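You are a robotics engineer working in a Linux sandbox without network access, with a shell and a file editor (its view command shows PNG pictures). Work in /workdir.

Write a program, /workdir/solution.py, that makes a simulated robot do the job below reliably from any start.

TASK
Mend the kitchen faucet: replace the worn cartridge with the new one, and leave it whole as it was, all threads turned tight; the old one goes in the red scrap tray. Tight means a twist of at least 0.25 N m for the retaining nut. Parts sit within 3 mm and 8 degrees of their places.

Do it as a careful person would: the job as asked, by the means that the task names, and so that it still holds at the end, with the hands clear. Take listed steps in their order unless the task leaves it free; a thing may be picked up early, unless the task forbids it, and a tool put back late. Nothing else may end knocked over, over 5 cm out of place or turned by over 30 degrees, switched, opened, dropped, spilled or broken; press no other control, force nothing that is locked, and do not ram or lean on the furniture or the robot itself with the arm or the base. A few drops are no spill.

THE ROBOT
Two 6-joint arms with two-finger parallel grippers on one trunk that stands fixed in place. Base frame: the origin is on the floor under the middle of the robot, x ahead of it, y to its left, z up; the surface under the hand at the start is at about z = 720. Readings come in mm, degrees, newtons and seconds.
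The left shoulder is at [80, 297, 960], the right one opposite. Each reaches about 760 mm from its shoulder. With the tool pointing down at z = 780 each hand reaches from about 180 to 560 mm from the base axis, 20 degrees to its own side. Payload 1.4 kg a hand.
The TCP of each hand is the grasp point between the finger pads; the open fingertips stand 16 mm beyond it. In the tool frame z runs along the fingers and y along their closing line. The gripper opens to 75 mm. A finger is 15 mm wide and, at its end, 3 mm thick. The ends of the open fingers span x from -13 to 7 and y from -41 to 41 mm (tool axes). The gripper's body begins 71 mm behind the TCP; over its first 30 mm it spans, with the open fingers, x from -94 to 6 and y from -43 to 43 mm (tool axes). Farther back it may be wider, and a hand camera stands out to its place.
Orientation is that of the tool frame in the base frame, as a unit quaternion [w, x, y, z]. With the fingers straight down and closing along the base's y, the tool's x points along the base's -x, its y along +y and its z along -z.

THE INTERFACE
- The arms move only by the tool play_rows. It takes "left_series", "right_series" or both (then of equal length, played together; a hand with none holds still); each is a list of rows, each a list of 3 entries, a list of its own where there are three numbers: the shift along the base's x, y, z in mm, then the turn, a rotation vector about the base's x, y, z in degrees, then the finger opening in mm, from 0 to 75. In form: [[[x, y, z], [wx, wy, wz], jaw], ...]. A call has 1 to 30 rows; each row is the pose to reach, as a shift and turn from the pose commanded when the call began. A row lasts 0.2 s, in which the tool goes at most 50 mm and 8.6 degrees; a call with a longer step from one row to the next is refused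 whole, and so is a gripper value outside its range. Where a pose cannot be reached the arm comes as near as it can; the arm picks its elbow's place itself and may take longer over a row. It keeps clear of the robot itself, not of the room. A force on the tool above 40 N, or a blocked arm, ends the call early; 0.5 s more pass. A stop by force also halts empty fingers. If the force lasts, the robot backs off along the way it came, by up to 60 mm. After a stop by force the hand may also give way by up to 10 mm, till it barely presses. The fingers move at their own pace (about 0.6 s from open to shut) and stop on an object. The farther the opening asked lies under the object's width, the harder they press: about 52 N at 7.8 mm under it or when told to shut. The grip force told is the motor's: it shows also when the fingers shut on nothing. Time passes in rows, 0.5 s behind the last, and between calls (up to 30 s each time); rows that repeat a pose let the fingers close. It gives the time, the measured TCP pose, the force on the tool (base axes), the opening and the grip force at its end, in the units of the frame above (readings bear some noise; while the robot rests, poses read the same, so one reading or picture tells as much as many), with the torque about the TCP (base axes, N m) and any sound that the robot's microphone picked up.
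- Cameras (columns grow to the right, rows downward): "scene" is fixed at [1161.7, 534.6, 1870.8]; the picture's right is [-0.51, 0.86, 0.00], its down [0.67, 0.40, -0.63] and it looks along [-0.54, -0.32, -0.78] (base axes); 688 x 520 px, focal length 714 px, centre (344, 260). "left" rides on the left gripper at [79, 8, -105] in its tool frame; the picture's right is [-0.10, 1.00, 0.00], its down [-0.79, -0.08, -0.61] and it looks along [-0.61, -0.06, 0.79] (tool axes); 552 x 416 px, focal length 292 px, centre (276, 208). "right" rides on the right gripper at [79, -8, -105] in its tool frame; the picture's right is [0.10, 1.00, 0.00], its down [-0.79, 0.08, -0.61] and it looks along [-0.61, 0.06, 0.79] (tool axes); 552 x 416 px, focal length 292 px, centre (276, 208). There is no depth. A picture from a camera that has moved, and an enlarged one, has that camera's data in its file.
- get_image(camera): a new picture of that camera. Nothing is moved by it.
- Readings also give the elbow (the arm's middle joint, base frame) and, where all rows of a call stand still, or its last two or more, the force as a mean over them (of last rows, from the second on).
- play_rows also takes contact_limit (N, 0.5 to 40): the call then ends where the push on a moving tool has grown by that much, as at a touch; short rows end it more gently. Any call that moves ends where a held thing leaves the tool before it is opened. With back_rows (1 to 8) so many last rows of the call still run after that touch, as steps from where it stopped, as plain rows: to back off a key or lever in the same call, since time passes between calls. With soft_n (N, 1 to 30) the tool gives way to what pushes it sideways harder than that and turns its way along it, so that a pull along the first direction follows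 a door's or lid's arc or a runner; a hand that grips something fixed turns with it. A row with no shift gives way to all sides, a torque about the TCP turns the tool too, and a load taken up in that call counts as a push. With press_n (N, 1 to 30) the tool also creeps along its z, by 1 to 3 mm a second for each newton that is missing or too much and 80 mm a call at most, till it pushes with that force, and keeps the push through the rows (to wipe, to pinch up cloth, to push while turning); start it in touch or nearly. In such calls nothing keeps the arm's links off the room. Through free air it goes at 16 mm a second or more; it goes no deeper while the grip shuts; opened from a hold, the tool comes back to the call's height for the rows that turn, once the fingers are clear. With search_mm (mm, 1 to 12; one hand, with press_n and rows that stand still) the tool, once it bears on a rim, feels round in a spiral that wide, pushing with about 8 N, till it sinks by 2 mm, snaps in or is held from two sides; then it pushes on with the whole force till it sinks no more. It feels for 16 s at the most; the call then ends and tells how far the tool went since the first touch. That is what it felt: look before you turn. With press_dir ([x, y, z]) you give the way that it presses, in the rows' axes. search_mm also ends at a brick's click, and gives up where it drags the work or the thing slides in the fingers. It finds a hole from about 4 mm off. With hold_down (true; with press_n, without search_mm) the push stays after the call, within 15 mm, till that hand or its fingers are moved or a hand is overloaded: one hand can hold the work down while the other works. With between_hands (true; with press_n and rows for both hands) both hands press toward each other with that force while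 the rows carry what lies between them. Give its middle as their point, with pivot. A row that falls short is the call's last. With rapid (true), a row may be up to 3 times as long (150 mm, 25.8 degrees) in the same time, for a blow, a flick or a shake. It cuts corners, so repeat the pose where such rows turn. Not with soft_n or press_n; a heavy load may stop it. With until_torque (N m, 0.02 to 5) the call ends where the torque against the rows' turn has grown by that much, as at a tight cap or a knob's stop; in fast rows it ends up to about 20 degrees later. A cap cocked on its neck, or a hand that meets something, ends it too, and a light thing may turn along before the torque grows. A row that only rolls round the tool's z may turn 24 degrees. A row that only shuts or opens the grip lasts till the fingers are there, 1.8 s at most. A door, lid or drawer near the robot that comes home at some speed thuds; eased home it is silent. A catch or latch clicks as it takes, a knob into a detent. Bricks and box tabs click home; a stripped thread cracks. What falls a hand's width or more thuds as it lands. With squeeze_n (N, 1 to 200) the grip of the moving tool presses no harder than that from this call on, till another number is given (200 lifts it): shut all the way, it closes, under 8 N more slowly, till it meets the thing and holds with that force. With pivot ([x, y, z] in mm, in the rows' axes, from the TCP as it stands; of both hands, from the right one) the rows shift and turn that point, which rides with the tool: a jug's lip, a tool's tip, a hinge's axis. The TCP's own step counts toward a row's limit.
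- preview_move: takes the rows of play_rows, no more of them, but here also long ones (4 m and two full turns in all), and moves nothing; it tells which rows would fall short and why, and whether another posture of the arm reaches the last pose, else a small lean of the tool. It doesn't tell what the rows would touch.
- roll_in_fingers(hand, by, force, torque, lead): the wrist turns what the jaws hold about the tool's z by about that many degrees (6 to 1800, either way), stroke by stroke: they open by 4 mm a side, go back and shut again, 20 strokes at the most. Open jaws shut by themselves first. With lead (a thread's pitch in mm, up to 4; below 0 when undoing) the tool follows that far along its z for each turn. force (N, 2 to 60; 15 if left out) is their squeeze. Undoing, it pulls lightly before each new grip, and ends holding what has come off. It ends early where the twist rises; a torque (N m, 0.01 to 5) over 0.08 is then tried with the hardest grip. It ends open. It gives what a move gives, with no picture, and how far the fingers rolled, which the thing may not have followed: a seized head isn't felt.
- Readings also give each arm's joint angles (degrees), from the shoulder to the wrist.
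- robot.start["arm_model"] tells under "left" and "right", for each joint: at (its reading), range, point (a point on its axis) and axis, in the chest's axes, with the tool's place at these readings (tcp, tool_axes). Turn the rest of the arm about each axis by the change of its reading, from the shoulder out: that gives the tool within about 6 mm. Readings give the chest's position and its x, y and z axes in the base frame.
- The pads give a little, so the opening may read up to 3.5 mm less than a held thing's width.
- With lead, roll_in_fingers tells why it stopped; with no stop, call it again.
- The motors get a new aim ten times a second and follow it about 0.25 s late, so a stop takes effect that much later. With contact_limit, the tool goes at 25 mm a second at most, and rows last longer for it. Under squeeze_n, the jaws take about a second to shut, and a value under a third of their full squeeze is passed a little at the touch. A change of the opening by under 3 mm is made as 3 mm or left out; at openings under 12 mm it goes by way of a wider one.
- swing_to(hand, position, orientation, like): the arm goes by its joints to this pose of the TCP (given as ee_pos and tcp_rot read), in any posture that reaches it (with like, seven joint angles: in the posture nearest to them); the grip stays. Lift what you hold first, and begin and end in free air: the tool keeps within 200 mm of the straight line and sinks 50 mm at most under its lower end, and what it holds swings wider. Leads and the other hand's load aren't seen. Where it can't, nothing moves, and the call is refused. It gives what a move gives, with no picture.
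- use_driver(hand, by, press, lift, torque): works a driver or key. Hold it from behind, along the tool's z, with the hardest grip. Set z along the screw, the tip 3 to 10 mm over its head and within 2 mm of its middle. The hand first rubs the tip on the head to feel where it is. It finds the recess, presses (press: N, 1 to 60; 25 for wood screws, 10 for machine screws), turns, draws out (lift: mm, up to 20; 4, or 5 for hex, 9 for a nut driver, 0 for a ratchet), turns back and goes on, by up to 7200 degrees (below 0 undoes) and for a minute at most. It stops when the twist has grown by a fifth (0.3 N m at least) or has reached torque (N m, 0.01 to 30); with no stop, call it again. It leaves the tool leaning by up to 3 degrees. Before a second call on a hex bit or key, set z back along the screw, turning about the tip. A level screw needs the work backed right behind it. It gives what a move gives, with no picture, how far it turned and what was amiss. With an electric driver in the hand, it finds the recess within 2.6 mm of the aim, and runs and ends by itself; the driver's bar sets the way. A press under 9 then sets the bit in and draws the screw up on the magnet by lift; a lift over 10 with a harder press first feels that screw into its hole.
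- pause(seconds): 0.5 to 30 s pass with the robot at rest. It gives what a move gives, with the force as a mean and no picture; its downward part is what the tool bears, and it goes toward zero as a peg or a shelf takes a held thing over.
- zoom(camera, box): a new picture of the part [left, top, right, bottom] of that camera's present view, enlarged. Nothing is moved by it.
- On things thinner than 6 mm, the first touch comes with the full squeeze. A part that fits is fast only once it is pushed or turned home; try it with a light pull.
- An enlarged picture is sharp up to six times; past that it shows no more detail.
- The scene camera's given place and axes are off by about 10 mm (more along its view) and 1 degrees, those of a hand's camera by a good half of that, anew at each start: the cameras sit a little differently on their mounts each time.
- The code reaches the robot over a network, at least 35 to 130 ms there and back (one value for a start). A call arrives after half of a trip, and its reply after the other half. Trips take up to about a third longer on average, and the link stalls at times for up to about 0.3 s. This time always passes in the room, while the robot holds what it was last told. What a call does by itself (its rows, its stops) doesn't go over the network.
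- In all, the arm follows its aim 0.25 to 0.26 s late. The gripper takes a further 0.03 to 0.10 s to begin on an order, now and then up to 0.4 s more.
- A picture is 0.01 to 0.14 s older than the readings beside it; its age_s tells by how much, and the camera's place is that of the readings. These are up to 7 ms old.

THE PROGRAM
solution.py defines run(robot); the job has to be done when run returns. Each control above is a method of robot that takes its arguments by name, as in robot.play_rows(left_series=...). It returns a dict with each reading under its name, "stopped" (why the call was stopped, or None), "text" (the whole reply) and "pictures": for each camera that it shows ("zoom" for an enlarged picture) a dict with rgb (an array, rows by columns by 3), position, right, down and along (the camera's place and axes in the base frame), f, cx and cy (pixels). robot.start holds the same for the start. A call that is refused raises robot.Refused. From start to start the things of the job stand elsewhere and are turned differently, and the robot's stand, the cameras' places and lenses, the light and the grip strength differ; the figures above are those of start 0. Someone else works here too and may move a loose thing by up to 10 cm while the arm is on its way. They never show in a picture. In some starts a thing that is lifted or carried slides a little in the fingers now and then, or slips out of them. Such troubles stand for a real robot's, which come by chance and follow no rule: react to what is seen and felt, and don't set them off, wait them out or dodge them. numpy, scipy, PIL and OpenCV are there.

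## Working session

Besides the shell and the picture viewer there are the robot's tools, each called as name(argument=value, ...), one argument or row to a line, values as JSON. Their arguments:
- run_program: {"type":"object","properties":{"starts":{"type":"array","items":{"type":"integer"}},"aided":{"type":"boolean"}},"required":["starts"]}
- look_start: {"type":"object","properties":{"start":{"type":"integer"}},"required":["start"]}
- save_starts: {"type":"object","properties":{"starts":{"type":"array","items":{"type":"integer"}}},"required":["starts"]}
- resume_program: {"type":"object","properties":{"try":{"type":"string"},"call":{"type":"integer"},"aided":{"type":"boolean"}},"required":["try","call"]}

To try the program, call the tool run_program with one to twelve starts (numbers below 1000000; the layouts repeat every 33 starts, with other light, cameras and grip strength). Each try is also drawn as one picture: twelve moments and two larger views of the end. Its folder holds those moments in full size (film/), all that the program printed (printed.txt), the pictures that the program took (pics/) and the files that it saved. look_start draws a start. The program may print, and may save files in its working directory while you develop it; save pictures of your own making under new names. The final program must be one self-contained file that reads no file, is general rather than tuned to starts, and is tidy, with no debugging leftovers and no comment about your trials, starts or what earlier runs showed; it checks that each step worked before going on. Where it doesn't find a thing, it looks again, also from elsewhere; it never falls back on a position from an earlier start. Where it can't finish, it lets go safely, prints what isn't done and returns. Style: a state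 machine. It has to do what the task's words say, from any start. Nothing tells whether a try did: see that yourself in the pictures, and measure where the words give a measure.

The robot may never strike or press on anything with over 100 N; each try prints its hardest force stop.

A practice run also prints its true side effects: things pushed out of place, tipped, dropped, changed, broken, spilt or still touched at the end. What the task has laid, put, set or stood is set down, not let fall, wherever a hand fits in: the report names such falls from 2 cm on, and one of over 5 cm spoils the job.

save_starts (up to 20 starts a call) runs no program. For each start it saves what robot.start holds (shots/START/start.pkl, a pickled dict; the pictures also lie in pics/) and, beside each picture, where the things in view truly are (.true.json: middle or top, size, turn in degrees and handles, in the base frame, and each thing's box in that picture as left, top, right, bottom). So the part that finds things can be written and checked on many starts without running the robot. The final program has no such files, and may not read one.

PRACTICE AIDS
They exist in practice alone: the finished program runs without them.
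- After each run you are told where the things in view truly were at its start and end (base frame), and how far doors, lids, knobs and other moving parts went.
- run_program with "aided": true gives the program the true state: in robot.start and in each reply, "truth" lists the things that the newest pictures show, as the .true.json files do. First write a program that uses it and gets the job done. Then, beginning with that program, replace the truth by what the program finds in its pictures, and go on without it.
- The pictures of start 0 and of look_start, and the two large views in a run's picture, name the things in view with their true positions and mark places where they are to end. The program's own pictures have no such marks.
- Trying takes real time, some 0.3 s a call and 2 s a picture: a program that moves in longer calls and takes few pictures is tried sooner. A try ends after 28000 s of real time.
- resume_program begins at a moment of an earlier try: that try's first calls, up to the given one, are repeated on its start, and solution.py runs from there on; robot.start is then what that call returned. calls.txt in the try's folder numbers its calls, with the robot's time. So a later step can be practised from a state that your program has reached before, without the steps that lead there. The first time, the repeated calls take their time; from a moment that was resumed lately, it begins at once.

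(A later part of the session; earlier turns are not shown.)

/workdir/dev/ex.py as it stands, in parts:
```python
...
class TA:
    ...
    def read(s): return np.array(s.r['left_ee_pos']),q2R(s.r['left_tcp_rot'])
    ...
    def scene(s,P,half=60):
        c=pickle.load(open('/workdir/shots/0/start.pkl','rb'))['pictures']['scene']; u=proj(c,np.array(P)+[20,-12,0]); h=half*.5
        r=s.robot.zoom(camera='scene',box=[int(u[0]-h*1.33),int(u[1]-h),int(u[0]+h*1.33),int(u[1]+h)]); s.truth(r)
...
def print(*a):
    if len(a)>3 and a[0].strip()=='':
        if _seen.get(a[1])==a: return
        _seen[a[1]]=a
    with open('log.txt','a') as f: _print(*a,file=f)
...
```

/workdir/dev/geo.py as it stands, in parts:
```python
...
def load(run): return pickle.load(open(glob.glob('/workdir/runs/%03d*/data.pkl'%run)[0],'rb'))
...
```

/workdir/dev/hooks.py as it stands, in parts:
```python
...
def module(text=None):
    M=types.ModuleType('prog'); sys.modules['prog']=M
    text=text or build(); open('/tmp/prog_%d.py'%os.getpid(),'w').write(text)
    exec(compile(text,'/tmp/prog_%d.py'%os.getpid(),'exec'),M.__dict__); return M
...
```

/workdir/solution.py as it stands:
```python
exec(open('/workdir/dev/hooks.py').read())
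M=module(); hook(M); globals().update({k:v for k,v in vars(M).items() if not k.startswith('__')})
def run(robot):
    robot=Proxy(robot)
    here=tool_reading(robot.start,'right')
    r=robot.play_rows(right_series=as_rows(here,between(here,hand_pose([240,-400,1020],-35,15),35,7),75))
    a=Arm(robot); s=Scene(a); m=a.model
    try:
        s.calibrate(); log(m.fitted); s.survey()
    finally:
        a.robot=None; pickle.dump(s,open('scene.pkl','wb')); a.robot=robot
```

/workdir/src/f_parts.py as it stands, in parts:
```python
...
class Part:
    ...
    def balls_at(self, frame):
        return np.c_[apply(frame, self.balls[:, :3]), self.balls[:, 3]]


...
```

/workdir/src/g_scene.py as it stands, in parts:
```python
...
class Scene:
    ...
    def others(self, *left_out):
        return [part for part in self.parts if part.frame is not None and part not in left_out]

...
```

```bash
cd /workdir; cat src/f_parts.py src/g_scene.py; cat dev/hooks.py dev/show.py
```

```text
# ---------------------------------------------------------------- the faucet and its parts

SPOUT = np.array([[*reach * along(-169.0)[:2], np.interp(reach, [28, 63, 140, 165, 175], [43, 47, 83, 76, 58]), 12]
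                  for reach in np.arange(34.0, 176.0, 10.0)])
BODY = Shape(tubes=[(0, 27.9, 24, 74), (18, 20.8, 74, 88)],
             circles=[(3.73, *hole) for hole in BOARD_HOLES]
             + [(38.1, 0, 0, 19), (27.7, 0, 0, 73.9), (20.7, 0, 0, 74), (20.8, 0, 0, 88), (18, 0, 0, 88)],
             blocks=[bar(-69.5, 69.5, 59.5, 0, 17.9)], balls=SPOUT)
FIXTURE = np.r_[SPOUT, [[x, y, 3, 15] for x in np.linspace(-58, 58, 7) for y in np.linspace(-48, 48, 6)]]
COLUMN = np.array([[0, 0, 46, 29], [0, 0, 66, 22]])
STEM_TOP = 140.0


class Part:
    """A thing to be handled, and what is known of it now.

    balls: (x, y, z, radius) of spheres that cover it.
    width, hold: its width between the fingers, and the TCP's height over its underside.
    seat, entry: the height of its underside when it is mounted, and when it meets its close fit.
    period: the least turn that leaves it looking the same; 0 for a round part.
    rest: its pose when it is set on the table.
    """

    def __init__(self, name, shape, colour, balls, width=0, hold=0, seat=0, entry=0, period=0, rest=np.eye(4)):
        self.name, self.shape, self.colour, self.balls = name, shape, colour, np.array(balls, float)
        self.width, self.hold, self.entry, self.period, self.rest = width, hold, entry, period, rest
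        self.seat = upright([0, 0, seat], 90)
        self.frame = self.seat if seat else None

    @property
    def middle(self):
        return apply(self.frame, self.shape.points).mean(0)

    @property
    def on_faucet(self):
        return self.frame is not None and norm(self.frame[:2, 3]) < 15

    @property
    def seated(self):
        """Whether it sits in its place, well within the 3 mm and 8 degrees that are allowed."""
        change = inv(self.seat) @ self.frame
        twist = abs(turn_vector(change[:3, :3])[2]) if self.period == 360 else 0
        return norm(change[:3, 3]) < 2.2 and tilt_of(change) < 5.5 and twist < 6

    def balls_at(self, frame):
        return np.c_[apply(frame, self.balls[:, :3]), self.balls[:, 3]]


def ring(outer):
    return Shape(tubes=[(12.45, outer, 0, 9)],
                 circles=[(radius, 0, 0, height) for radius in (12.45, outer) for height in (0.4, 9)])


def cartridge(name, colour):
    shape = Shape(tubes=[(0, 17.47, 1, 34), (0, 11.95, 34, 55)],
                  circles=[(17.47, 0, 0, 2), (17.47, 0, 0, 34.3), (11.95, 0, 0, 34.3), (11.95, 0, 0, 55.3)],
                  blocks=[prism(4, 5.8, 55.3, 79.8), bar(17, 20.5, 3.5, 21.5, 34)])
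    return Part(name, shape, colour, [[0, 0, 17, 21], [0, 0, 45, 13], [0, 0, 71, 9]],
                width=24, hold=55, seat=60, entry=88, period=360)


def make_parts():
    """The mounted parts from the top down, the new cartridge and the tray."""
    lever = Shape(tubes=[(0, 17.95, 0, 22), (0, 15, 22, 26)],
                  circles=[(18, 0, 0, 0), (18, 0, 0, 21.8), (15.1, 0, 0, 26)],
                  blocks=[bar(16, 89.6, 6.8, 14.2, 21.1, rise=12.5)])
    dome = Shape(tubes=[(22, 28, 0, 40), (12.5, 24, 40, 45), (12.5, 26, 36, 42)],
                 circles=[(27.8, 0, 0, 0), (24.1, 0, 0, 45), (12.3, 0, 0, 45)])
    nut = Shape(circles=[(13, 0, 0, 25)], blocks=[prism(12, 24.27, 0.5, 22), prism(12, 24.27, 22, 24.95)])
    tray = Shape(blocks=[bar(-64.5, 64.5, 49.5, 0, 35)])
    rim = [[x, y, 25, 10] for x in np.linspace(-57, 57, 9) for y in np.linspace(-42, 42, 7) if max(abs(x) - 15, abs(y)) == 42]
    new = cartridge("new cartridge", is_blue)
    new.frame = None
    return [Part("lever", lever, is_pale, [[0, 0, 13, 19]] + [[x, 0, 15 + x / 6, 8] for x in range(23, 90, 12)],
                 width=36, hold=23, seat=121.3, entry=STEM_TOP, period=360,
                 rest=pose([18, 0, 0], turn([0, 18.4, 0])) @ pose([-18, 0, 0])),
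            Part("dome", dome, is_pale, [[0, 0, 20, 29]], width=56, hold=36, seat=74, entry=106),
            Part("limit ring", ring(18.9), is_red, [[0, 0, 0, 19]], width=37.8, hold=18.5, seat=106, entry=115),
            Part("nut", nut, is_brass, [[0, 0, 8, 25]], width=49.4, hold=22, seat=81, entry=93, period=30),
            Part("nylon ring", ring(19.47), is_pale, [[0, 0, 0, 20]], width=39, hold=17.5, seat=94, entry=115),
            cartridge("worn cartridge", is_olive), new, Part("scrap tray", tray, is_red, rim, period=180)]


def hand_balls(opening):
    """Spheres that cover the hand, in the tool's frame."""
    finger = np.array([[3, 1.5, 14, 2], [-4, 2, 12, 4], [-2, 2, 2, 9], [-7, 4, -10, 12], [-14, 7, -26, 16],
                       [-16, 15, -46, 20], [-45, 15, -48, 20], [-75, 15, -58, 16]]) + [0, opening / 2, 0, 0]
    rest = [[-44, 0, -100, 48], [-44, 0, -166, 60], [-44, 0, -240, 48], [86, 6, -111, 22], [40, 4, -120, 16]]
    return np.r_[finger, finger * [1, -1, 1, 1], rest]


def clearance(balls, obstacles):
    """For each set of spheres, the room to the obstacles, which reach down to the table."""
    aside = norm(balls[..., None, :2] - obstacles[:, :2], axis=-1) - obstacles[:, 3]
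    above = balls[..., None, 2] - obstacles[:, 2] - obstacles[:, 3]
    return (np.hypot(np.maximum(aside, 0), np.maximum(above, 0)) - balls[..., None, 3]).min((-1, -2))


def placed(frames, balls):
    """The spheres at each of several poses."""
    middles = balls[:, :3] @ frames[:, :3, :3].transpose(0, 2, 1) + frames[:, None, :3, 3]
    return np.concatenate([middles, np.broadcast_to(balls[:, 3:], middles.shape[:2] + (1,))], -1)


# ---------------------------------------------------------------- keeping track of things

class Scene:
    """Knows where everything is, from the hand's pictures."""

    LOOKOUTS = np.array([[-100, 120, 0], [110, 120, 0], [120, -130, 0], [-110, -140, 0]], float)
    GRID = level_grid([0, 0, 0], 320, 4)

    def __init__(self, arm):
        self.arm, self.model = arm, arm.model
        self.parts = make_parts()
        self.held, self.grasp = None, np.eye(4)
        self.bare = np.zeros(self.GRID.shape[:2], bool)

    def others(self, *left_out):
        return [part for part in self.parts if part.frame is not None and part not in left_out]

    def solids(self, *left_out):
        """What may hide things, as shapes with their poses."""
        return [(BODY, np.eye(4))] + [(part.shape, part.frame) for part in self.others(*left_out)
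                                      if part.on_faucet or part is self.held]

    def obstacles(self, part, column=True):
        balls = [other.balls_at(other.frame) for other in self.others(part) if column or not other.on_faucet]
        return np.concatenate([FIXTURE, COLUMN if column else COLUMN[:0], *balls])

    def travel(self, goal):
        """Takes the hand, and what it holds, over everything to the goal."""
        balls = hand_balls(self.arm.opening)
        if self.held:
            balls = np.r_[balls, self.held.balls_at(inv(self.grasp)) * [1, 1, 1, 0.5]]
        ends = np.array([self.arm.tool, goal])
        balls = placed(ends, balls)
        lowest = (balls[..., 2] - balls[..., 3] - ends[:, None, 2, 3]).min()
        self.arm.travel(goal, (168 if self.parts[0].on_faucet and not self.held else 154) - lowest)

    def find_faucet(self):
        """Looks for the board's holes, and moves the origin there. Returns the sighting."""
        for x, y, yaw, pitch in ((400, 140, -10, 4), (400, 140, -50, 10), (350, 0, -30, 10), (380, 300, 0, 10),
                                 (450, 140, -10, 25), (300, 140, -20, -5)):
            self.arm.travel(hand_pose([x - self.model.fitted[0], y - self.model.fitted[1], 250], yaw, pitch), 250)
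            view = self.arm.look()
            holes, pixels = find_board_holes(view, view.on_plane(view.centre - [0, 70], BOARD_TOP), 200)
            if len(holes) >= 2:
                self.model.fitted[:2] += (view.on_plane(pixels, BOARD_TOP) - holes).mean(0)[:2]
                self.model.guess[:2] = self.model.fitted[:2]
                return view, holes, pixels
        raise Trouble("the faucet is nowhere to be seen")

    def calibrate(self):
        """Looks at the faucet from many sides, to learn where hand and camera truly are."""
        sightings = [self.find_faucet()]
        self.model.fit(sightings)
        poses = self.model.viewpoints(50 * UP, (240, 280, 330), range(-100, 101, 20), range(-15, 40, 10))
        joints, chosen = self.model.solve(poses)[0], []
        apart = norm(joints - sightings[0][0].joints, axis=1)
        for _ in range(7):
            chosen.append(apart.argmax())
            apart = np.minimum(apart, norm((joints - joints[chosen[-1]]) * [1.5, 1, 1, 1.5, 1, 0.6], axis=1))
        views = [sightings[0][0]]
        for index in sorted(chosen, key=lambda index: joints[index, 5]):
            self.travel(poses[index])
            tips = apply(self.arm.tool, [[0, -40, 5], [0, 40, 5]])
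            views.append(self.arm.look(np.r_[BOARD_HOLES, [120 * UP], tips], 12 + 25 / len(sightings)))
            holes, pixels = find_board_holes(views[-1], np.zeros(3), 45)
            if len(holes) >= 2:
                sightings.append((views[-1], holes, pixels))
                self.model.fit(sightings)
        tips = find_fingertips(views, self.model)
        self.model.fit(sightings, tips)
        marks, sightings = np.r_[BOARD_HOLES, [100 * UP]], []
        for view in views[1:]:
            frame, score = self.faucet_in(view, 5)
            if score > 0.5:
                sightings.append((view, marks, view.pixels(apply(frame, marks))))
        if len(sightings) < 4 or not tips:
            raise Trouble("the faucet could not be measured")
        self.model.fit(sightings, tips)

    def faucet_in(self, view, reach, unsure=None):
        """Where the faucet, with the parts that are surely on it, stands in a view."""
        self.model.local = np.eye(4)
        view.place(self.model)
        if self.held:
            self.held.frame = view.tool @ inv(self.grasp)
        loose = [part for part in self.others() if part in (self.held, self.parts[0]) or part is unsure]
        faucet = Group(self.solids(*loose))
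        hiding = [(part.shape, part.frame) for part in loose]
        frame = search(view, faucet, [np.eye(4)], reach, False, hiding)
        return track(view, faucet, frame, [reach / 2] * 3 + [reach / 10] * 3, hiding)

    def look_at(self, part, frame=None):
        """An enlarged picture of a part. Near the faucet, all places are set right by it."""
        frame = self.arm.tool @ inv(self.grasp) if part is self.held else part.frame if frame is None else frame
        points = apply(frame, part.shape.points[::5])
        if norm(frame[:2, 3]) > 15:
            return self.arm.look(points, 22)
        view = self.arm.look(np.r_[points, BOARD_HOLES[2:], [[0, 0, 60]], 28 * along(np.arange(0, 360, 45)) + 74 * UP], 8)
        faucet, score = self.faucet_in(view, 4, part)
        if score > 0.35:
            self.model.local = inv(faucet)
            view.place(self.model)
        return view

    def match(self, view, part, guesses, reach, level, spread, axes=np.eye(3)):
        """The pose near one of the guesses that suits the picture best, and its score."""
        others = self.solids(part)
        frame = search(view, part.shape, guesses, reach, level, others)
        return track(view, part.shape, frame, spread, others, axes)

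    def see_held(self):
        """Measures how the held part lies in the fingers."""
        part = self.held
        view = self.look_at(part)
        frame = view.tool @ inv(self.grasp)
        axes = turn([0, 0, hand_angles(view.tool)[0]])
        spread = [1.5, 0.7, 1.5, 0.7, 2.5, 2.5 if part.period else 0.01]
        best = self.match(view, part, [frame], 2.5, False, spread, axes)
        if best[1] < 0.62:
            pivot = view.tool @ pose([0, 0, 8])
            guesses = [pivot @ pose(rotation=turn([0, tip, 0])) @ inv(pivot) @ frame @ upright([0, 0, 0], yaw)
                       for tip in range(-24, 25, 4) for yaw in ((-10, 0, 10) if part.period else (0,))]
            guess = self.match(view, part, guesses, 12, False, np.multiply(spread, 3), axes)[0]
            best = max(best, self.match(view, part, [guess], 1, False, spread, axes), key=lambda fit: fit[1])
        if best[1] < 0.4:
            raise Trouble(f"the {part.name} cannot be made out in the fingers")
        part.frame, self.grasp = best[0], inv(best[0]) @ view.tool
        return view

    def see(self, part):
        """Measures the pose of a part that stands about where it was last seen."""
        view = self.look_at(part)
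        twists = np.arange(-12, 13, 3) if part.period else [0]
        guesses = [part.frame @ upright([0, 0, 0], twist) for twist in twists]
        twist = 3 if part.period else 0.01
        if part.on_faucet:
            guesses = [shifted(guess, UP * rise) for guess in guesses[::2] for rise in (0, -2, 2, 4.5)]
            best = self.match(view, part, guesses, 2, True, [0.7, 0.7, 1.5, 2, 2, twist])
        else:
            best = self.match(view, part, guesses, 14, True, [2, 2, 1.5, 0.7, 0.7, twist])
        if best[1] < 0.5:
            raise Trouble(f"the {part.name} is not where it was")
        part.frame = best[0]
        return view

    def spot(self, view, part):
        """Searches a whole picture for a loose part. Returns whether it was found."""
        grid = self.GRID + UP * part.balls[0, 2]
        cover = ndimage.uniform_filter((part.colour(view.colours(grid)) & view.shows(grid)) * 1.0, 9 if part.width else 25)
        seeds = np.argwhere((cover == ndimage.maximum_filter(cover, 9)) & (cover > 0.2))
        best, taken = (None, 0.0), []
        for seed in self.GRID[tuple(seeds.T)]:
            if any(norm(seed - other) < 25 for other in taken):
                continue
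            taken.append(seed)
            guesses = [upright(seed, yaw) @ part.rest for yaw in (range(0, part.period, 10) if part.period else [0])]
            fit = self.match(view, part, guesses, 25, True, [4, 4, 2, 0.7, 0.7, 4 if part.period else 0.01])
            best = max(best, fit, key=lambda fit: fit[1])
        if best[1] > 0.5:
            part.frame = best[0]
        return best[1] > 0.5

    def overlook(self, target, yaws=(0, -20, 20, -40)):
        """A whole picture of the table round the target."""
        self.model.local = np.eye(4)
        poses = self.model.viewpoints(target, (330, 300, 380, 440), yaws, (0, 10, -10, 20, 30, 40))
        if not len(poses):
            raise Trouble("a place cannot be looked at")
        self.travel(poses[0])
        return self.arm.look()

    def survey(self):
        """Maps the bare table and finds the tray and the new cartridge."""
        for target in self.LOOKOUTS:
            view = self.overlook(target)
            self.bare |= bare_table(view, self.GRID)
            for part in self.parts[-2:]:
                self.spot(view, part)
        for part in self.parts[-2:]:
            if part.frame is None:
                self.find(part)

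    def find(self, part):
        """Looks for a loose part, first where it was last seen and then from elsewhere."""
        last = np.zeros(3) if part.frame is None else part.frame[:3, 3] * [1, 1, 0]
        targets = [last, *sorted(self.LOOKOUTS, key=lambda target: norm(target - last))]
        for yaws, target in product(((0, -20, 20, -40), (-60, 50, -40, 30)), targets):
            if self.spot(self.overlook(target, yaws), part):
                return
        raise Trouble(f"the {part.name} is nowhere to be seen")


"""Dev wrapper: builds the program from src/, logs calls, keeps views, allows resuming."""
import json,sys,os,glob,pickle,types,time,traceback
import numpy as np, cv2
np.set_printoptions(precision=2, suppress=True, linewidth=220)
def build(): return ''.join(open(f).read() for f in sorted(glob.glob('/workdir/src/*.py')))
def module(text=None):
    M=types.ModuleType('prog'); sys.modules['prog']=M
    text=text or build(); open('/tmp/prog_%d.py'%os.getpid(),'w').write(text)
    exec(compile(text,'/tmp/prog_%d.py'%os.getpid(),'exec'),M.__dict__); return M
def log(*a):
    with open('log.txt','a') as f: print(*a,file=f)
class Proxy:
    def __init__(s,robot): s.r=robot; s.start=robot.start; s.Refused=robot.Refused; s.n=0; s.seen={}; s.truth={}
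    def __getattr__(s,name):
        f=getattr(s.r,name)
        def call(**kw):
            r=f(**kw); s.n+=1; s.kw=kw
            for t in r.get('truth') or []: s.truth[t['name']]=t
            return r
        return call
def callers():
    L=[f.name for f in traceback.extract_stack() if 'prog_' in f.filename or f.filename.endswith('solution.py')]
    return '/'.join([n for n in L if n not in('run','play','follow','move','nudge','<module>','<lambda>','<listcomp>','match','bring','travel')][-2:])
def hook(M):
    play=M.Arm.play
    def p(s,poses,**o):
        try: return play(s,poses,**o)
        finally:
            r=s.reply; T=s.tool; e=M.tool_reading(r)[:3,3]-poses[-1][:3,3]
            extra=[l[:60]+(l[60:] if "reach" in l else "") for l in r['text'].split('\n') if not l.startswith(('left_','right_','chest','t:','left joints'))]
            log('#%d %.0fs'%(s.robot.n,r['t']),callers(),'p',T[:3,3].round(1),M.hand_angles(T).round(1),'e',e.round(1),'F',r['left_ft_force'],'Mz',r['left_moment'][2],'gap',r['left_finger_gap'],*extra)
    M.Arm.play=p
    look=M.Arm.look; M.VIEWS=[]
    def l(s,*a,**k):
        v=look(s,*a,**k); v.n=s.robot.n
        M.VIEWS.append(dict(n=v.n,focal=v.focal,centre=v.centre,joints=v.joints,gap=v.gap,reading=v.reading,tool=v.tool,camera=v.camera,who=callers(),truth=dict(s.robot.truth)))
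        pickle.dump(M.VIEWS,open('views.pkl','wb')); return v
    M.Arm.look=l
    M.FITS=[]; tr=M.track
    def t(view,shape,frame,spread,others=(),*a,**k):
        t0=time.time(); fr,sc=tr(view,shape,frame,spread,others,*a,**k)
        P=M.visible_edges(view,shape,fr,others)[0]; M.FITS.append((view.n,view.pixels(P),sc,isinstance(shape,M.Group)))
        pickle.dump(M.FITS,open('fits.pkl','wb'))
        log('    fit@%d'%view.n,callers(),'group' if isinstance(shape,M.Group) else '',fr[:3,3].round(2),M.Rotation.from_matrix(fr[:3,:3]).as_euler('ZYX',degrees=True).round(1),'score %.2f n %d'%(sc,len(P)))
        return fr,sc
    M.track=t
def views(M,run,start='*'):
    d=glob.glob('/workdir/runs/%03d_start%s'%(run,start))[0]; V=pickle.load(open(d+'/views.pkl','rb'))
    fs=sorted([f for f in glob.glob(d+'/pics/*.png') if '/000_' not in f and ('left' in f or 'zoom' in f) and json.load(open(f[:-4]+'.json')).get('position',[0,0,1500])[2]<1300],key=lambda f:int(os.path.basename(f).split('_')[0]))[-len(V):]
    out=[]
    for v,f in zip(V,fs):
        o=M.View.__new__(M.View); o.__dict__.update(v); o.rgb=cv2.imread(f)[:,:,::-1].astype('f4'); o.file=f; o.smooth=cv2.GaussianBlur(o.rgb,(0,0),.7); o.fields={}; out.append(o)
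    return out

def old_views(M,run,gap=75):
    out=[]; mount=M.pose(np.array([79.5,7.75,-104.55])+[9.54,-3.15,-4.09],M.turn([.616,.476,.085])@M.turn([-28.45,-31.33,91.76]))
    for d in pickle.load(open(glob.glob('/workdir/runs/%03d*/data.pkl'%run)[0],'rb')):
        o=M.View.__new__(M.View); c=d['c']; o.rgb=c['rgb'].astype('f4'); o.smooth=cv2.GaussianBlur(o.rgb,(0,0),.7); o.fields={}
        o.focal=c['f']; o.centre=np.array([c['cx'],c['cy']]); o.gap=gap
        o.camera=M.pose(d['pose'][0]-[480,120,720],d['pose'][1]); o.tool=o.camera@np.linalg.inv(mount); out.append(o)
    return out
def overlay(M,v,items,text='',k=2,im=None):
    if im is None: im=cv2.resize(v.rgb[:,:,::-1].astype(np.uint8),None,fx=k,fy=k,interpolation=cv2.INTER_CUBIC)
    for i,(sh,fr,oth) in enumerate(items):
        P,_=M.visible_edges(v,sh,fr,oth)
        for u in v.pixels(P): cv2.circle(im,(int(u[0]*k*8-4),int(u[1]*k*8-4)),6*k,[(0,255,0),(255,0,255),(255,255,0)][i%3],-1,cv2.LINE_AA,3)
    cv2.putText(im,text,(5,16*k),0,.5*k,(0,255,255),k)
    return im
sys.path.insert(0,'/workdir/dev'); from mont import mont
"""show.py run start first_call last_call [cols width]: montage of the program's pictures with its fits."""
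import sys; exec(open('/workdir/dev/hooks.py').read())
run,start,a,b=int(sys.argv[1]),sys.argv[2],int(sys.argv[3]),int(sys.argv[4]); cols,w=(int(x) for x in (sys.argv[5:7] or (4,490)))
M=module(); d=glob.glob('/workdir/runs/%03d_start%s'%(run,start))[0]
F=pickle.load(open(d+'/fits.pkl','rb')) if os.path.exists(d+'/fits.pkl') else []
ims=[]
for v in views(M,run,start):
    if not a<=v.n<=b: continue
    im=overlay(M,v,[],'%d %s'%(v.n,v.who)); fs=[f for f in F if f[0]==v.n]
    best=[max(g,key=lambda f:f[2]) for g in ([f for f in fs if f[3]],[f for f in fs if not f[3]]) if g] if 'spot' not in v.who and 'overlook' not in v.who else fs
    for n,U,sc,g in best if not os.environ.get('RAW') else []:
        for u in U: cv2.circle(im,(int(u[0]*16-4),int(u[1]*16-4)),14,(255,0,255) if g else (0,255,0),-1,cv2.LINE_AA,3)
        if len(U): cv2.putText(im,'%.2f'%sc,(int(U[:,0].max()*2),int(U[:,1].mean()*2)),0,1,(255,0,255) if g else (0,255,0),2)
    ims.append(im)
step=max(1,-(-len(ims)//30)); mont(ims[::step],'/workdir/tmp/m.png',cols,w)
```

```bash
cd /workdir; for s in 0 2 12 11; do echo == $s; cat runs/019_start$s/log.txt | cut -c1-200; done; ls runs/019_start0; cat runs/019_start0/printed.txt | tail -30
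```

```text
== 0
#2 5s calibrate/find_faucet p [397.4 140.8 249.4] [-10.1   4.   -0.2] e [-2.6  0.8 -0.6] F [-2.4, 1.3, -1.0] Mz -0.03 gap 75.0
#4 9s calibrate p [-61.2 138.5 201.3] [-101.5   24.6   -0. ] e [-0.6 -0.  -0.1] F [-1.1, 0.3, -0.2] Mz 0.0 gap 75.0
#6 12s calibrate p [ -5.7 -15.7 209. ] [-122.   -14.8    0.3] e [ 1.  -1.1  3. ] F [0.5, 0.8, 1.1] Mz 0.0 gap 75.0
#8 15s calibrate p [ 45.9 114.  223. ] [-62.2  14.4  -0.1] e [-0.8  0.7 -2.2] F [3.1, 0.1, 0.7] Mz 0.02 gap 75.0
#10 18s calibrate p [-121.1   41.3  219.5] [-62.   14.6  -0.5] e [ 1.1 -1.  -1. ] F [1.7, -0.3, 0.8] Mz 0.0 gap 75.0
#12 20s calibrate p [-110.   105.7  188.9] [-42.3  34.4   0.2] e [ 0.   1.9 -1.1] F [1.2, -0.1, 0.5] Mz 0.01 gap 75.0
#14 23s calibrate p [-155.2   48.8  188.5] [17.9 35.  -0.2] e [0.7 0.3 0.7] F [-0.8, 0.7, -0.1] Mz -0.01 gap 75.0
#16 27s calibrate p [-87.6 -32.4 186. ] [77.6 15.1 -0. ] e [ 0.1  0.6 -0.4] F [-1.5, 1.2, -0.7] Mz 0.01 gap 75.0
    fit@5 calibrate/faucet_in group [-2.49 -0.48 -0.68] [-0.1  0.1  0.4] score 0.71 n 459
    fit@7 calibrate/faucet_in group [-0.49 -0.43  0.69] [-0.1 -0.  -0.1] score 0.81 n 369
    fit@9 calibrate/faucet_in group [ 0.35 -1.08  0.  ] [-0.1 -0.2  0.1] score 0.76 n 450
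    fit@11 calibrate/faucet_in group [ 0.55 -0.77  0.63] [ 0. -0. -0.] score 0.74 n 428
    fit@13 calibrate/faucet_in group [ 0.45 -0.69 -0.34] [0.  0.  0.3] score 0.67 n 469
    fit@15 calibrate/faucet_in group [1.03 0.34 0.69] [0.1 0.  0.1] score 0.67 n 463
    fit@17 calibrate/faucet_in group [-0.3   2.11  0.25] [ 0.1  0.2 -0.2] score 0.76 n 476
[474.82 121.68 717.08   0.08  -0.23  -0.07   0.18   1.36   1.79   0.     0.01   0.23   0.17  -0.04  -0.     9.42  -3.72  -0.83   0.3   -0.56  -0.47]
#18 37s survey/overlook p [-131.   138.5  201.6] [-10.2  -0.    0.3] e [-1.3  1.4  0.2] F [0.1, 0.3, -0.5] Mz -0.01 gap 75.0
    fit@19 survey/spot  [-117.49  216.22   -0.02] [-170.2    0.    -0. ] score 0.09 n 298
    fit@19 survey/spot  [-149.08  219.97   -0.09] [10.3  0.  -0.1] score 0.09 n 261
    fit@19 survey/spot  [-147.53  273.29   -0.07] [10.3 -0.1 -0. ] score 0.10 n 273
    fit@19 survey/spot  [-124.24  312.72   -0.07] [-169.6    0.     0. ] score 0.06 n 290
    fit@19 survey/spot  [-115.19  216.5    -0.06] [-169.6    0.     0. ] score 0.12 n 299
    fit@19 survey/spot  [-55.42 116.25   0.6 ] [ 9.  -0.2  0.1] score 0.62 n 257
    fit@19 survey/spot  [-149.38 -146.02    0.24] [-2.3 -0.1  0.1] score 0.43 n 79
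#20 46s survey/overlook p [ 43.  141.  191.6] [-6.6 10.2  0.2] e [-1.8  2.3 -1.1] F [-2.0, 0.5, -0.6] Mz 0.02 gap 75.0
    fit@21 survey/spot  [202.23 282.09   0.34] [-89.9  -0.    0. ] score 0.08 n 292
    fit@21 survey/spot  [215.75 289.2   -0.02] [-179.9    0.    -0. ] score 0.10 n 300
#22 50s survey/overlook p [ 12.5 -49.6 214.9] [-29.6  19.9  -0.2] e [ 0.3  2.3 -0.7] F [-1.7, 1.6, -0.2] Mz 0.0 gap 75.0
#24 53s survey/overlook p [-125.3 -108.7  203.8] [-46.2   0.1  -0.1] e [-1.3  0.   2.5] F [-1.2, 2.0, -0.8] Mz -0.02 gap 75.0
    fit@25 survey/spot  [-150.52 -153.61    0.3 ] [-2.3 -0.   0.1] score 0.75 n 107
== 2
#2 5s calibrate/find_faucet p [401.6 142.  251.6] [-10.2   3.9  -0.3] e [1.6 2.  1.6] F [-1.7, 0.7, -1.3] Mz -0.02 gap 75.0
#4 9s calibrate p [-77.1 131.5 201.1] [-94.6  24.7   0. ] e [-0.8  0.5 -0.4] F [-0.9, -0.5, 0.0] Mz 0.03 gap 75.0
#6 12s calibrate p [-76.6  -4.2 196.6] [-95.1 -14.7   0.3] e [-0.6 -1.3 -1. ] F [-1.8, 0.9, 0.7] Mz -0.03 gap 75.0
#8 14s calibrate p [ 35.9  87.7 187.7] [-55.1  14.7   0.2] e [0.2 0.5 1.3] F [-1.3, 0.2, 0.2] Mz -0.02 gap 75.0
#10 17s calibrate p [-126.4   27.4  219.2] [-55.3  14.8  -0.5] e [ 0.1 -0.8 -1.5] F [0.3, -0.2, -0.3] Mz 0.01 gap 75.0
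#12 20s calibrate p [-123.    90.7  189.9] [-35.4  34.5   0.5] e [-1.1  0.2  0.1] F [1.2, -0.4, 0.6] Mz 0.0 gap 75.0
#14 23s calibrate p [-140.5  -60.6  190.9] [25.1 35.  -0.5] e [-1.1 -0.2  1.1] F [-0.7, 0.7, 0.2] Mz -0.04 gap 75.0
#16 26s calibrate p [-83.3 -43.1 187.2] [84.6 15.2 -0.4] e [0.1 0.7 0.9] F [-1.0, 0.2, -0.6] Mz 0.02 gap 75.0
    fit@5 calibrate/faucet_in group [-1.89  0.3  -0.87] [-0.1  0.1  0.3] score 0.71 n 431
    fit@7 calibrate/faucet_in group [-0.78  0.75  1.11] [-0.  -0.2 -0.1] score 0.70 n 334
    fit@9 calibrate/faucet_in group [ 0.66 -1.57 -0.34] [-0.1 -0.4  0.1] score 0.75 n 434
    fit@11 calibrate/faucet_in group [ 0.56 -0.13  0.54] [ 0.1 -0.1  0.1] score 0.78 n 427
    fit@13 calibrate/faucet_in group [ 0.18 -1.32 -0.73] [-0.   0.2  0.3] score 0.68 n 455
    fit@15 calibrate/faucet_in group [0.98 0.22 0.69] [ 0.3  0.1 -0.3] score 0.73 n 495
    fit@17 calibrate/faucet_in group [-1.17  0.64 -0.07] [-0.   0.3 -0.1] score 0.78 n 487
[531.42 170.4  713.29  -0.3    0.75  -0.25  -0.99  -0.48  -1.04   0.    -0.03   0.19   0.27  -0.21  -0.    -3.92  -0.55   5.26  -0.18  -0.53  -0.05]
#18 36s survey/overlook p [-146.8  128.7  206.5] [-1.2  0.1  0.2] e [ 1.7 -0.4  0.1] F [1.2, -0.3, -0.4] Mz 0.03 gap 75.0
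    fit@19 survey/spot  [-133.09  217.55    0.08] [-79.4   0.    0. ] score 0.09 n 287
    fit@19 survey/spot  [-152.51  220.78   -0.09] [9.4 0.  0. ] score 0.10 n 271
    fit@19 survey/spot  [-151.27  253.77    0.02] [11.  -0.1 -0. ] score 0.11 n 272
    fit@19 survey/spot  [-152.38  307.92   -0.26] [10.2 -0.   0. ] score 0.11 n 281
    fit@19 survey/spot  [-149.08  321.34   -0.16] [10.1  0.   0. ] score 0.07 n 268
    fit@19 survey/spot  [-127.76  218.57   -0.05] [-170.4   -0.     0.1] score 0.10 n 299
    fit@19 survey/spot  [-118.53  233.24   -0.13] [179.8   0.   -0.1] score 0.10 n 293
    fit@19 survey/spot  [-118.43  256.85   -0.1 ] [-159.5    0.     0.1] score 0.08 n 299
    fit@19 survey/spot  [-150.49 -146.26   -0.13] [-2.4 -0.1 -0. ] score 0.44 n 67
#20 46s survey/overlook p [-40.5 132.  215.1] [-0.9 19.6  0.3] e [-0.9 -0.6  0.7] F [-1.7, 0.1, 0.5] Mz -0.02 gap 75.0
    fit@21 survey/spot  [140.7  228.66  -0.21] [10.1  0.  -0.1] score 0.12 n 154
    fit@21 survey/spot  [140.52 223.51  -0.03] [89.9  0.1 -0. ] score 0.12 n 183
    fit@21 survey/spot  [161.43 256.79  -0.08] [180.   0.  -0.] score 0.17 n 142
    fit@21 survey/spot  [157.9  304.11  -0.19] [-170.8    0.    -0. ] score 0.11 n 294
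    fit@21 survey/spot  [181.65 249.36  -0.3 ] [-89.3  -0.    0. ] score 0.17 n 50
    fit@21 survey/spot  [157.68 281.4   -0.07] [180.   0.   0.] score 0.13 n 227
    fit@21 survey/spot  [149.33 298.01   0.13] [179.6  -0.    0. ] score 0.10 n 300
    fit@21 survey/spot  [157.95 329.98  -0.17] [-169.9    0.    -0. ] score 0.12 n 303
#22 56s survey/overlook p [-11.4 -61.3 217.5] [-23.3  20.3  -0.2] e [ 1.6 -0.8  3.1] F [-2.0, 0.7, 0.1] Mz 0.02 gap 75.0
    fit@23 survey/spot  [ 129.24 -110.92   -0.07] [-60.   -0.2  -0.1] score 0.67 n 267
#24 59s survey/overlook p [-143.5 -105.3  206.5] [-36.8   0.1  -0.2] e [ 0.8 -0.7  0.2] F [1.3, -0.9, 0.8] Mz 0.0 gap 75.0
    fit@25 survey/spot  [-155.72 -153.53   -0.28] [-1.3  0.   0. ] score 0.64 n 108
== 12
#2 5s calibrate/find_faucet p [398.8 140.1 248.8] [-10.6   4.1  -0.3] e [-1.2  0.1 -1.2] F [-1.6, 1.0, -0.7] Mz -0.02 gap 74.9
#4 9s calibrate p [-68.9 135.5 201. ] [-97.9  25.1  -0.1] e [-0.2  0.8  0.3] F [-1.6, 0.5, -0.7] Mz 0.0 gap 74.9
#6 12s calibrate p [ 57.4 -59.  192.6] [-118.7  -14.7    0.1] e [-1.1  0.1 -0.6] F [-2.3, 1.9, -0.3] Mz -0.04 gap 74.9
#8 16s calibrate p [-46.4 158.7 186.1] [-38.5  34.5   0.2] e [-0.8  1.6 -1.3] F [1.4, -0.2, 0.3] Mz -0.03 gap 74.9
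#10 19s calibrate p [-141.2   52.   190.2] [-19.   35.6   0.1] e [1.2 0.4 0.8] F [0.7, -0.3, 0.3] Mz -0.01 gap 74.9
#12 24s calibrate p [-75.9  35.8 192.9] [ 81.3 -14.7   0.1] e [-0.9  0.3 -0.2] F [-0.2, 0.3, 1.2] Mz 0.0 gap 74.9
#14 27s calibrate p [ 73.1 -26.4 198.5] [81.2 -5.1 -0.3] e [0.9 0.3 2.3] F [1.0, 0.9, 0.1] Mz -0.02 gap 74.9
#16 30s calibrate p [-133.8  -49.5  207.8] [61.1 24.8  0.2] e [ 0.6 -0.1 -0.7] F [0.9, -0.3, 0.3] Mz 0.01 gap 74.9
    fit@5 calibrate/faucet_in group [-1.17 -0.89  0.28] [-0.   0.   0.3] score 0.74 n 427
    fit@7 calibrate/faucet_in group [-1.12 -1.91 -0.52] [-0.2  0.1 -0.2] score 0.76 n 430
    fit@9 calibrate/faucet_in group [ 1.21  0.59 -0.29] [-0.1 -0.   0.4] score 0.69 n 460
    fit@11 calibrate/faucet_in group [-0.19  0.89  0.63] [0.1 0.4 0.3] score 0.67 n 449
    fit@13 calibrate/faucet_in group [0.67 1.38 0.01] [ 0.2 -0.2 -0. ] score 0.76 n 446
    fit@15 calibrate/faucet_in group [-0.75  0.48 -0.63] [-0.  -0.2 -0.2] score 0.79 n 448
    fit@17 calibrate/faucet_in group [-1.47  0.33  0.55] [-0.1  0.4 -0.5] score 0.75 n 482
[443.87 169.78 716.32   0.02  -0.19  -1.06  -3.79   0.66   1.12  -0.     0.01   0.3    0.19  -0.67   0.     4.92  -1.78   2.01  -0.61   0.68  -0.16]
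#18 40s survey/overlook p [-142.   124.8  201.4] [-2.   0.1  0.1] e [ 0.5  0.4 -0.3] F [0.1, -0.3, 0.2] Mz 0.0 gap 74.9
    fit@19 survey/spot  [-155.77  210.53   -0.09] [-0.1  0.2 -0.1] score 0.11 n 275
    fit@19 survey/spot  [-155.45  220.89   -0.09] [ 9.8 -0.   0. ] score 0.09 n 270
    fit@19 survey/spot  [-154.52  305.21    0.01] [ 0.7 -0.1  0. ] score 0.08 n 284
    fit@19 survey/spot  [-154.98  307.72   -0.2 ] [ 9.4 -0.  -0. ] score 0.11 n 281
    fit@19 survey/spot  [-152.87  331.78   -0.06] [10.2 -0.   0. ] score 0.08 n 239
    fit@19 survey/spot  [-121.37  217.93   -0.09] [180.   0.   0.] score 0.09 n 299
    fit@19 survey/spot  [-121.12  223.29   -0.07] [-180.   -0.    0.] score 0.09 n 297
    fit@19 survey/spot  [-121.11  252.99   -0.04] [-170.2   -0.     0. ] score 0.08 n 299
    fit@19 survey/spot  [-137.89 -159.45    0.03] [80. -0. -0.] score 0.25 n 65
#20 51s survey/overlook p [ 33.  124.1 191.4] [-1.5  9.9  0. ] e [-0.1 -0.3  0.1] F [-1.4, 1.0, -0.6] Mz -0.01 gap 74.9
    fit@21 survey/spot  [ 172.83 -165.65   -0.71] [-29.9  -0.1  -0. ] score 0.57 n 261
    fit@21 survey/spot  [212.86 313.85  -0.2 ] [-179.4    0.    -0. ] score 0.11 n 290
    fit@21 survey/spot  [213.05 314.63  -0.29] [-179.7    0.     0. ] score 0.11 n 292
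#22 56s survey/overlook p [ -5.6 -59.5 210.6] [-27.5  19.8  -0.1] e [-0.5  1.2 -1. ] F [0.7, -0.1, -0.3] Mz 0.01 gap 74.9
    fit@23 survey/spot  [ 175.85 -171.88   -0.68] [155.5   0.1   0.1] score 0.63 n 308
#24 60s survey/overlook p [-138.1 -107.7  202.3] [-45.1   0.1  -0.1] e [0.2 0.4 0.5] F [-1.3, 1.2, -1.1] Mz -0.04 gap 74.9
    fit@25 survey/spot  [-151.96 -154.98   -0.1 ] [-2.6 -0.1  0.3] score 0.83 n 108
== 11
#2 6s calibrate/find_faucet p [397.6 139.5 250.9] [-10.6   4.   -0.2] e [-2.4 -0.5  0.9] F [-1.7, 1.1, -0.9] Mz 0.02 gap 75.0
#4 10s calibrate p [-36.8  77.  193.2] [-125.1    5.     0. ] e [ 0.4 -0.3  1.9] F [0.2, -0.7, 0.2] Mz 0.01 gap 75.0
#6 14s calibrate p [ -8.4 142.8 206.9] [-45.5  24.7  -0.1] e [-0.1 -0.8 -1.2] F [0.9, 0.1, 0.8] Mz -0.05 gap 75.0
calls.txt
film
film.png
fits.pkl
log.txt
pics
printed.txt
scene.pkl
solution.py
views.pkl
```

```bash
cd /workdir; cat dev/mont.py; python dev/show.py 19 0 0 100 4 490; python - <<'E'
import json,glob
for s in (0,2,12):
    for t in json.load(open(glob.glob(f'/workdir/shots/{s}/pics/000_scene.true.json')[0])) if glob.glob(f'/workdir/shots/{s}/pics/000_scene.true.json') else []:
        print(s,t)
E
ls shots/0 shots/0/*
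```

```text
import sys,cv2,numpy as np,glob,os
def mont(files,out,cols=3,w=552):
    ims=[]
    for f in files:
        im=cv2.imread(f) if isinstance(f,str) else f
        h=int(round(w*416/552))
        im=cv2.resize(im,(w,h),interpolation=cv2.INTER_AREA)
        if isinstance(f,str): cv2.putText(im,os.path.basename(f)[:-4],(5,18),0,.6,(0,255,0),2)
        ims.append(im)
    while len(ims)%cols: ims.append(np.zeros_like(ims[0]))
    cv2.imwrite(out,np.vstack([np.hstack(ims[i:i+cols]) for i in range(0,len(ims),cols)]))
if __name__=='__main__':
    mont(sys.argv[3:],'/workdir/tmp/m.png',int(sys.argv[1]),int(sys.argv[2]))
0 time_s
0 things
2 time_s
2 things
12 time_s
12 things
shots/0/start.pkl

shots/0:
pics
start.pkl

shots/0/pics:
000_left.json
000_left.png
000_left.true.json
000_right.json
000_right.png
000_right.true.json
000_scene.json
000_scene.png
000_scene.true.json
```

View /workdir/tmp/m.png

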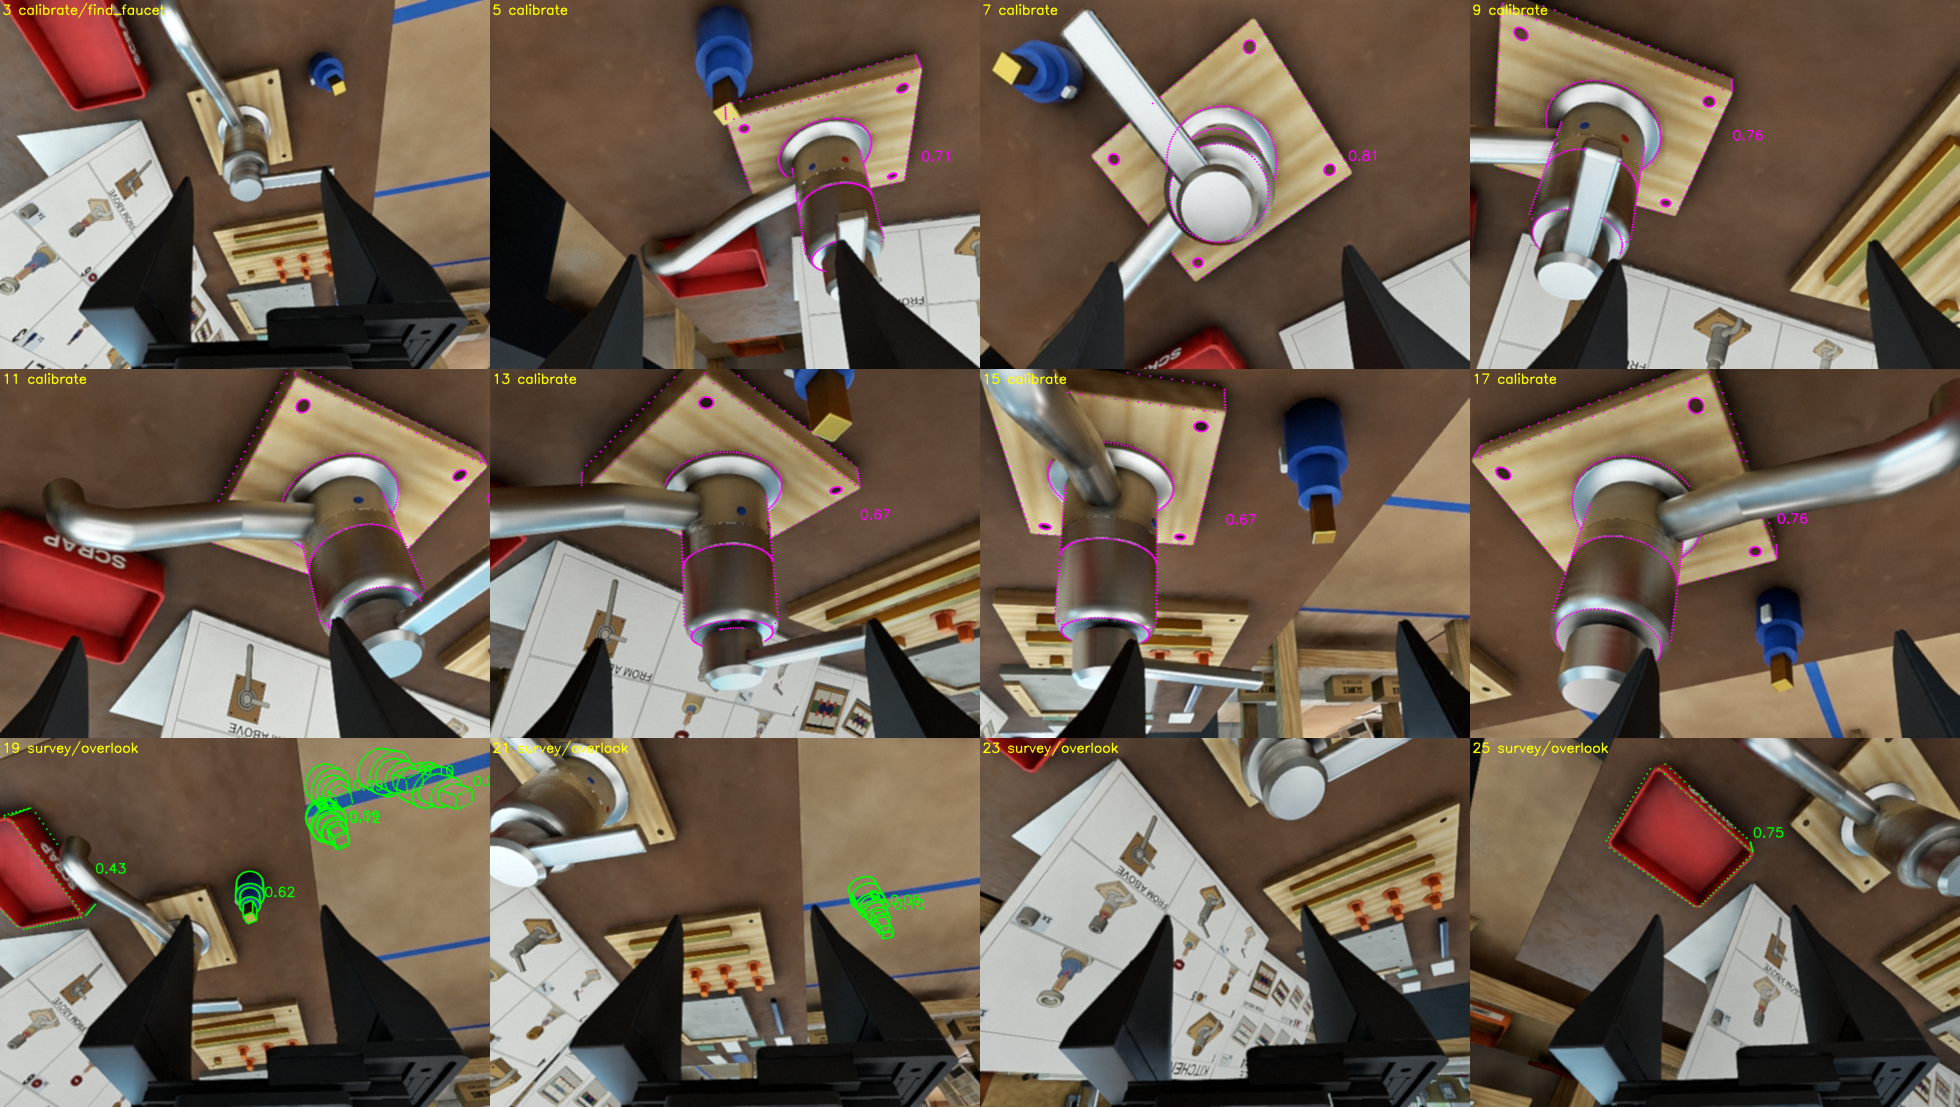

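```bash
cd /workdir; python - <<'E'
import json,glob
for s in (0,2,12):
    print(s)
    for t in json.load(open(f'/workdir/shots/{s}/pics/000_scene.true.json'))['things']:
        print('  ',t)
E
```

```text
0
   {'name': 'new cartridge', 'centre': [425.0, 233.0, 760.0], 'size': [35.0, 38.0, 80.0], 'yaw': 15.0, 'tilt': 0, 'foot_top_z': [720.0, 800.0], 'box': [383, 297, 403, 331]}
   {'name': 'dome cover', 'centre': [480.0, 120.0, 817.0], 'size': [56.0, 56.0, 45.0], 'yaw': 180.0, 'tilt': 0, 'foot_top_z': [794.0, 839.0], 'box': [314, 273, 344, 307]}
   {'name': 'lever handle', 'centre': [480.0, 156.0, 857.0], 'size': [36.0, 108.0, 33.0], 'yaw': 180.0, 'tilt': 3, 'foot_top_z': [837.0, 876.0], 'box': [319, 264, 373, 296]}
   {'name': 'red scrap tray', 'top': [330.0, -30.0, 724.0], 'size': [116.0, 86.0], 'yaw': 177.0}
   {'name': 'scrap tray', 'centre': [330.0, -30.0, 737.0], 'size': [130.0, 100.0, 35.0], 'yaw': 177.0, 'tilt': 0, 'foot_top_z': [720.0, 755.0], 'box': [270, 201, 342, 265]}
   {'name': 'faucet leaflet', 'centre': [632.0, -142.0, 853.0], 'size': [420.0, 193.0, 265.0], 'yaw': 173.0, 'tilt': 0, 'foot_top_z': [720.0, 985.0], 'box': [25, 143, 282, 414]}
2
   {'name': 'new cartridge', 'centre': [654.0, 59.0, 760.0], 'size': [35.0, 38.0, 80.0], 'yaw': -60.0, 'tilt': 0, 'foot_top_z': [720.0, 800.0], 'box': [248, 372, 278, 431]}
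   {'name': 'dome cover', 'centre': [530.0, 170.0, 817.0], 'size': [56.0, 56.0, 45.0], 'yaw': 180.0, 'tilt': 0, 'foot_top_z': [794.0, 839.0], 'box': [347, 287, 392, 337]}
   {'name': 'lever handle', 'centre': [530.0, 206.0, 857.0], 'size': [36.0, 108.0, 33.0], 'yaw': 180.0, 'tilt': 3, 'foot_top_z': [837.0, 876.0], 'box': [356, 270, 444, 303]}
   {'name': 'red scrap tray', 'top': [380.0, 20.0, 724.0], 'size': [116.0, 86.0], 'yaw': 177.0}
   {'name': 'scrap tray', 'centre': [380.0, 20.0, 737.0], 'size': [130.0, 100.0, 35.0], 'yaw': 177.0, 'tilt': 0, 'foot_top_z': [720.0, 755.0], 'box': [242, 234, 327, 310]}
   {'name': 'faucet leaflet', 'centre': [627.0, -190.0, 853.0], 'size': [420.0, 193.0, 265.0], 'yaw': 176.0, 'tilt': 0, 'foot_top_z': [720.0, 985.0], 'box': [0, 119, 218, 520]}
12
   {'name': 'new cartridge', 'centre': [600.0, 0.0, 760.0], 'size': [35.0, 38.0, 80.0], 'yaw': -115.0, 'tilt': 0, 'foot_top_z': [720.0, 800.0], 'box': [164, 424, 200, 486]}
   {'name': 'dome cover', 'centre': [430.0, 170.0, 817.0], 'size': [56.0, 56.0, 45.0], 'yaw': 180.0, 'tilt': 0, 'foot_top_z': [794.0, 839.0], 'box': [336, 307, 383, 360]}
   {'name': 'lever handle', 'centre': [430.0, 206.0, 857.0], 'size': [36.0, 108.0, 33.0], 'yaw': 180.0, 'tilt': 3, 'foot_top_z': [837.0, 876.0], 'box': [344, 289, 438, 325]}
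   {'name': 'red scrap tray', 'top': [280.0, 20.0, 724.0], 'size': [116.0, 86.0], 'yaw': 177.0}
   {'name': 'scrap tray', 'centre': [280.0, 20.0, 737.0], 'size': [130.0, 100.0, 35.0], 'yaw': 177.0, 'tilt': 0, 'foot_top_z': [720.0, 755.0], 'box': [230, 246, 321, 327]}
   {'name': 'faucet leaflet', 'centre': [422.0, -178.0, 853.0], 'size': [420.0, 193.0, 265.0], 'yaw': 171.0, 'tilt': 0, 'foot_top_z': [720.0, 985.0], 'box': [0, 95, 242, 487]}
```

```bash
cd /workdir; cat > tmp/bare.py <<'E'
exec(open('/workdir/dev/hooks.py').read())
M=module(); ims=[]
for s in (0,2,12):
    S=pickle.load(open(f'runs/019_start{s}/scene.pkl','rb'))
    im=np.repeat((S.bare[::-1,::-1]*200).astype(np.uint8)[...,None],3,2); im=cv2.resize(im,None,fx=4,fy=4,interpolation=0)
    for p in S.others():
        for x,y,z,r in p.balls_at(p.frame): cv2.circle(im,(int(322-y),int(322-x)),int(r),(0,0,255),1)
    for x,y,z,r in M.FIXTURE: cv2.circle(im,(int(322-y),int(322-x)),int(r),(0,255,0),1)
    ims.append(im); print(S.model.fitted)
cv2.imwrite('tmp/m.png',np.hstack(ims))
E
python tmp/bare.py
```

```text
[474.82 121.68 717.08   0.08  -0.23  -0.07   0.18   1.36   1.79   0.     0.01   0.23   0.17  -0.04  -0.     9.42  -3.72  -0.83   0.3   -0.56  -0.47]
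[531.42 170.4  713.29  -0.3    0.75  -0.25  -0.99  -0.48  -1.04   0.    -0.03   0.19   0.27  -0.21  -0.    -3.92  -0.55   5.26  -0.18  -0.53  -0.05]
[443.87 169.78 716.32   0.02  -0.19  -1.06  -3.79   0.66   1.12  -0.     0.01   0.3    0.19  -0.67   0.     4.92  -1.78   2.01  -0.61   0.68  -0.16]
```

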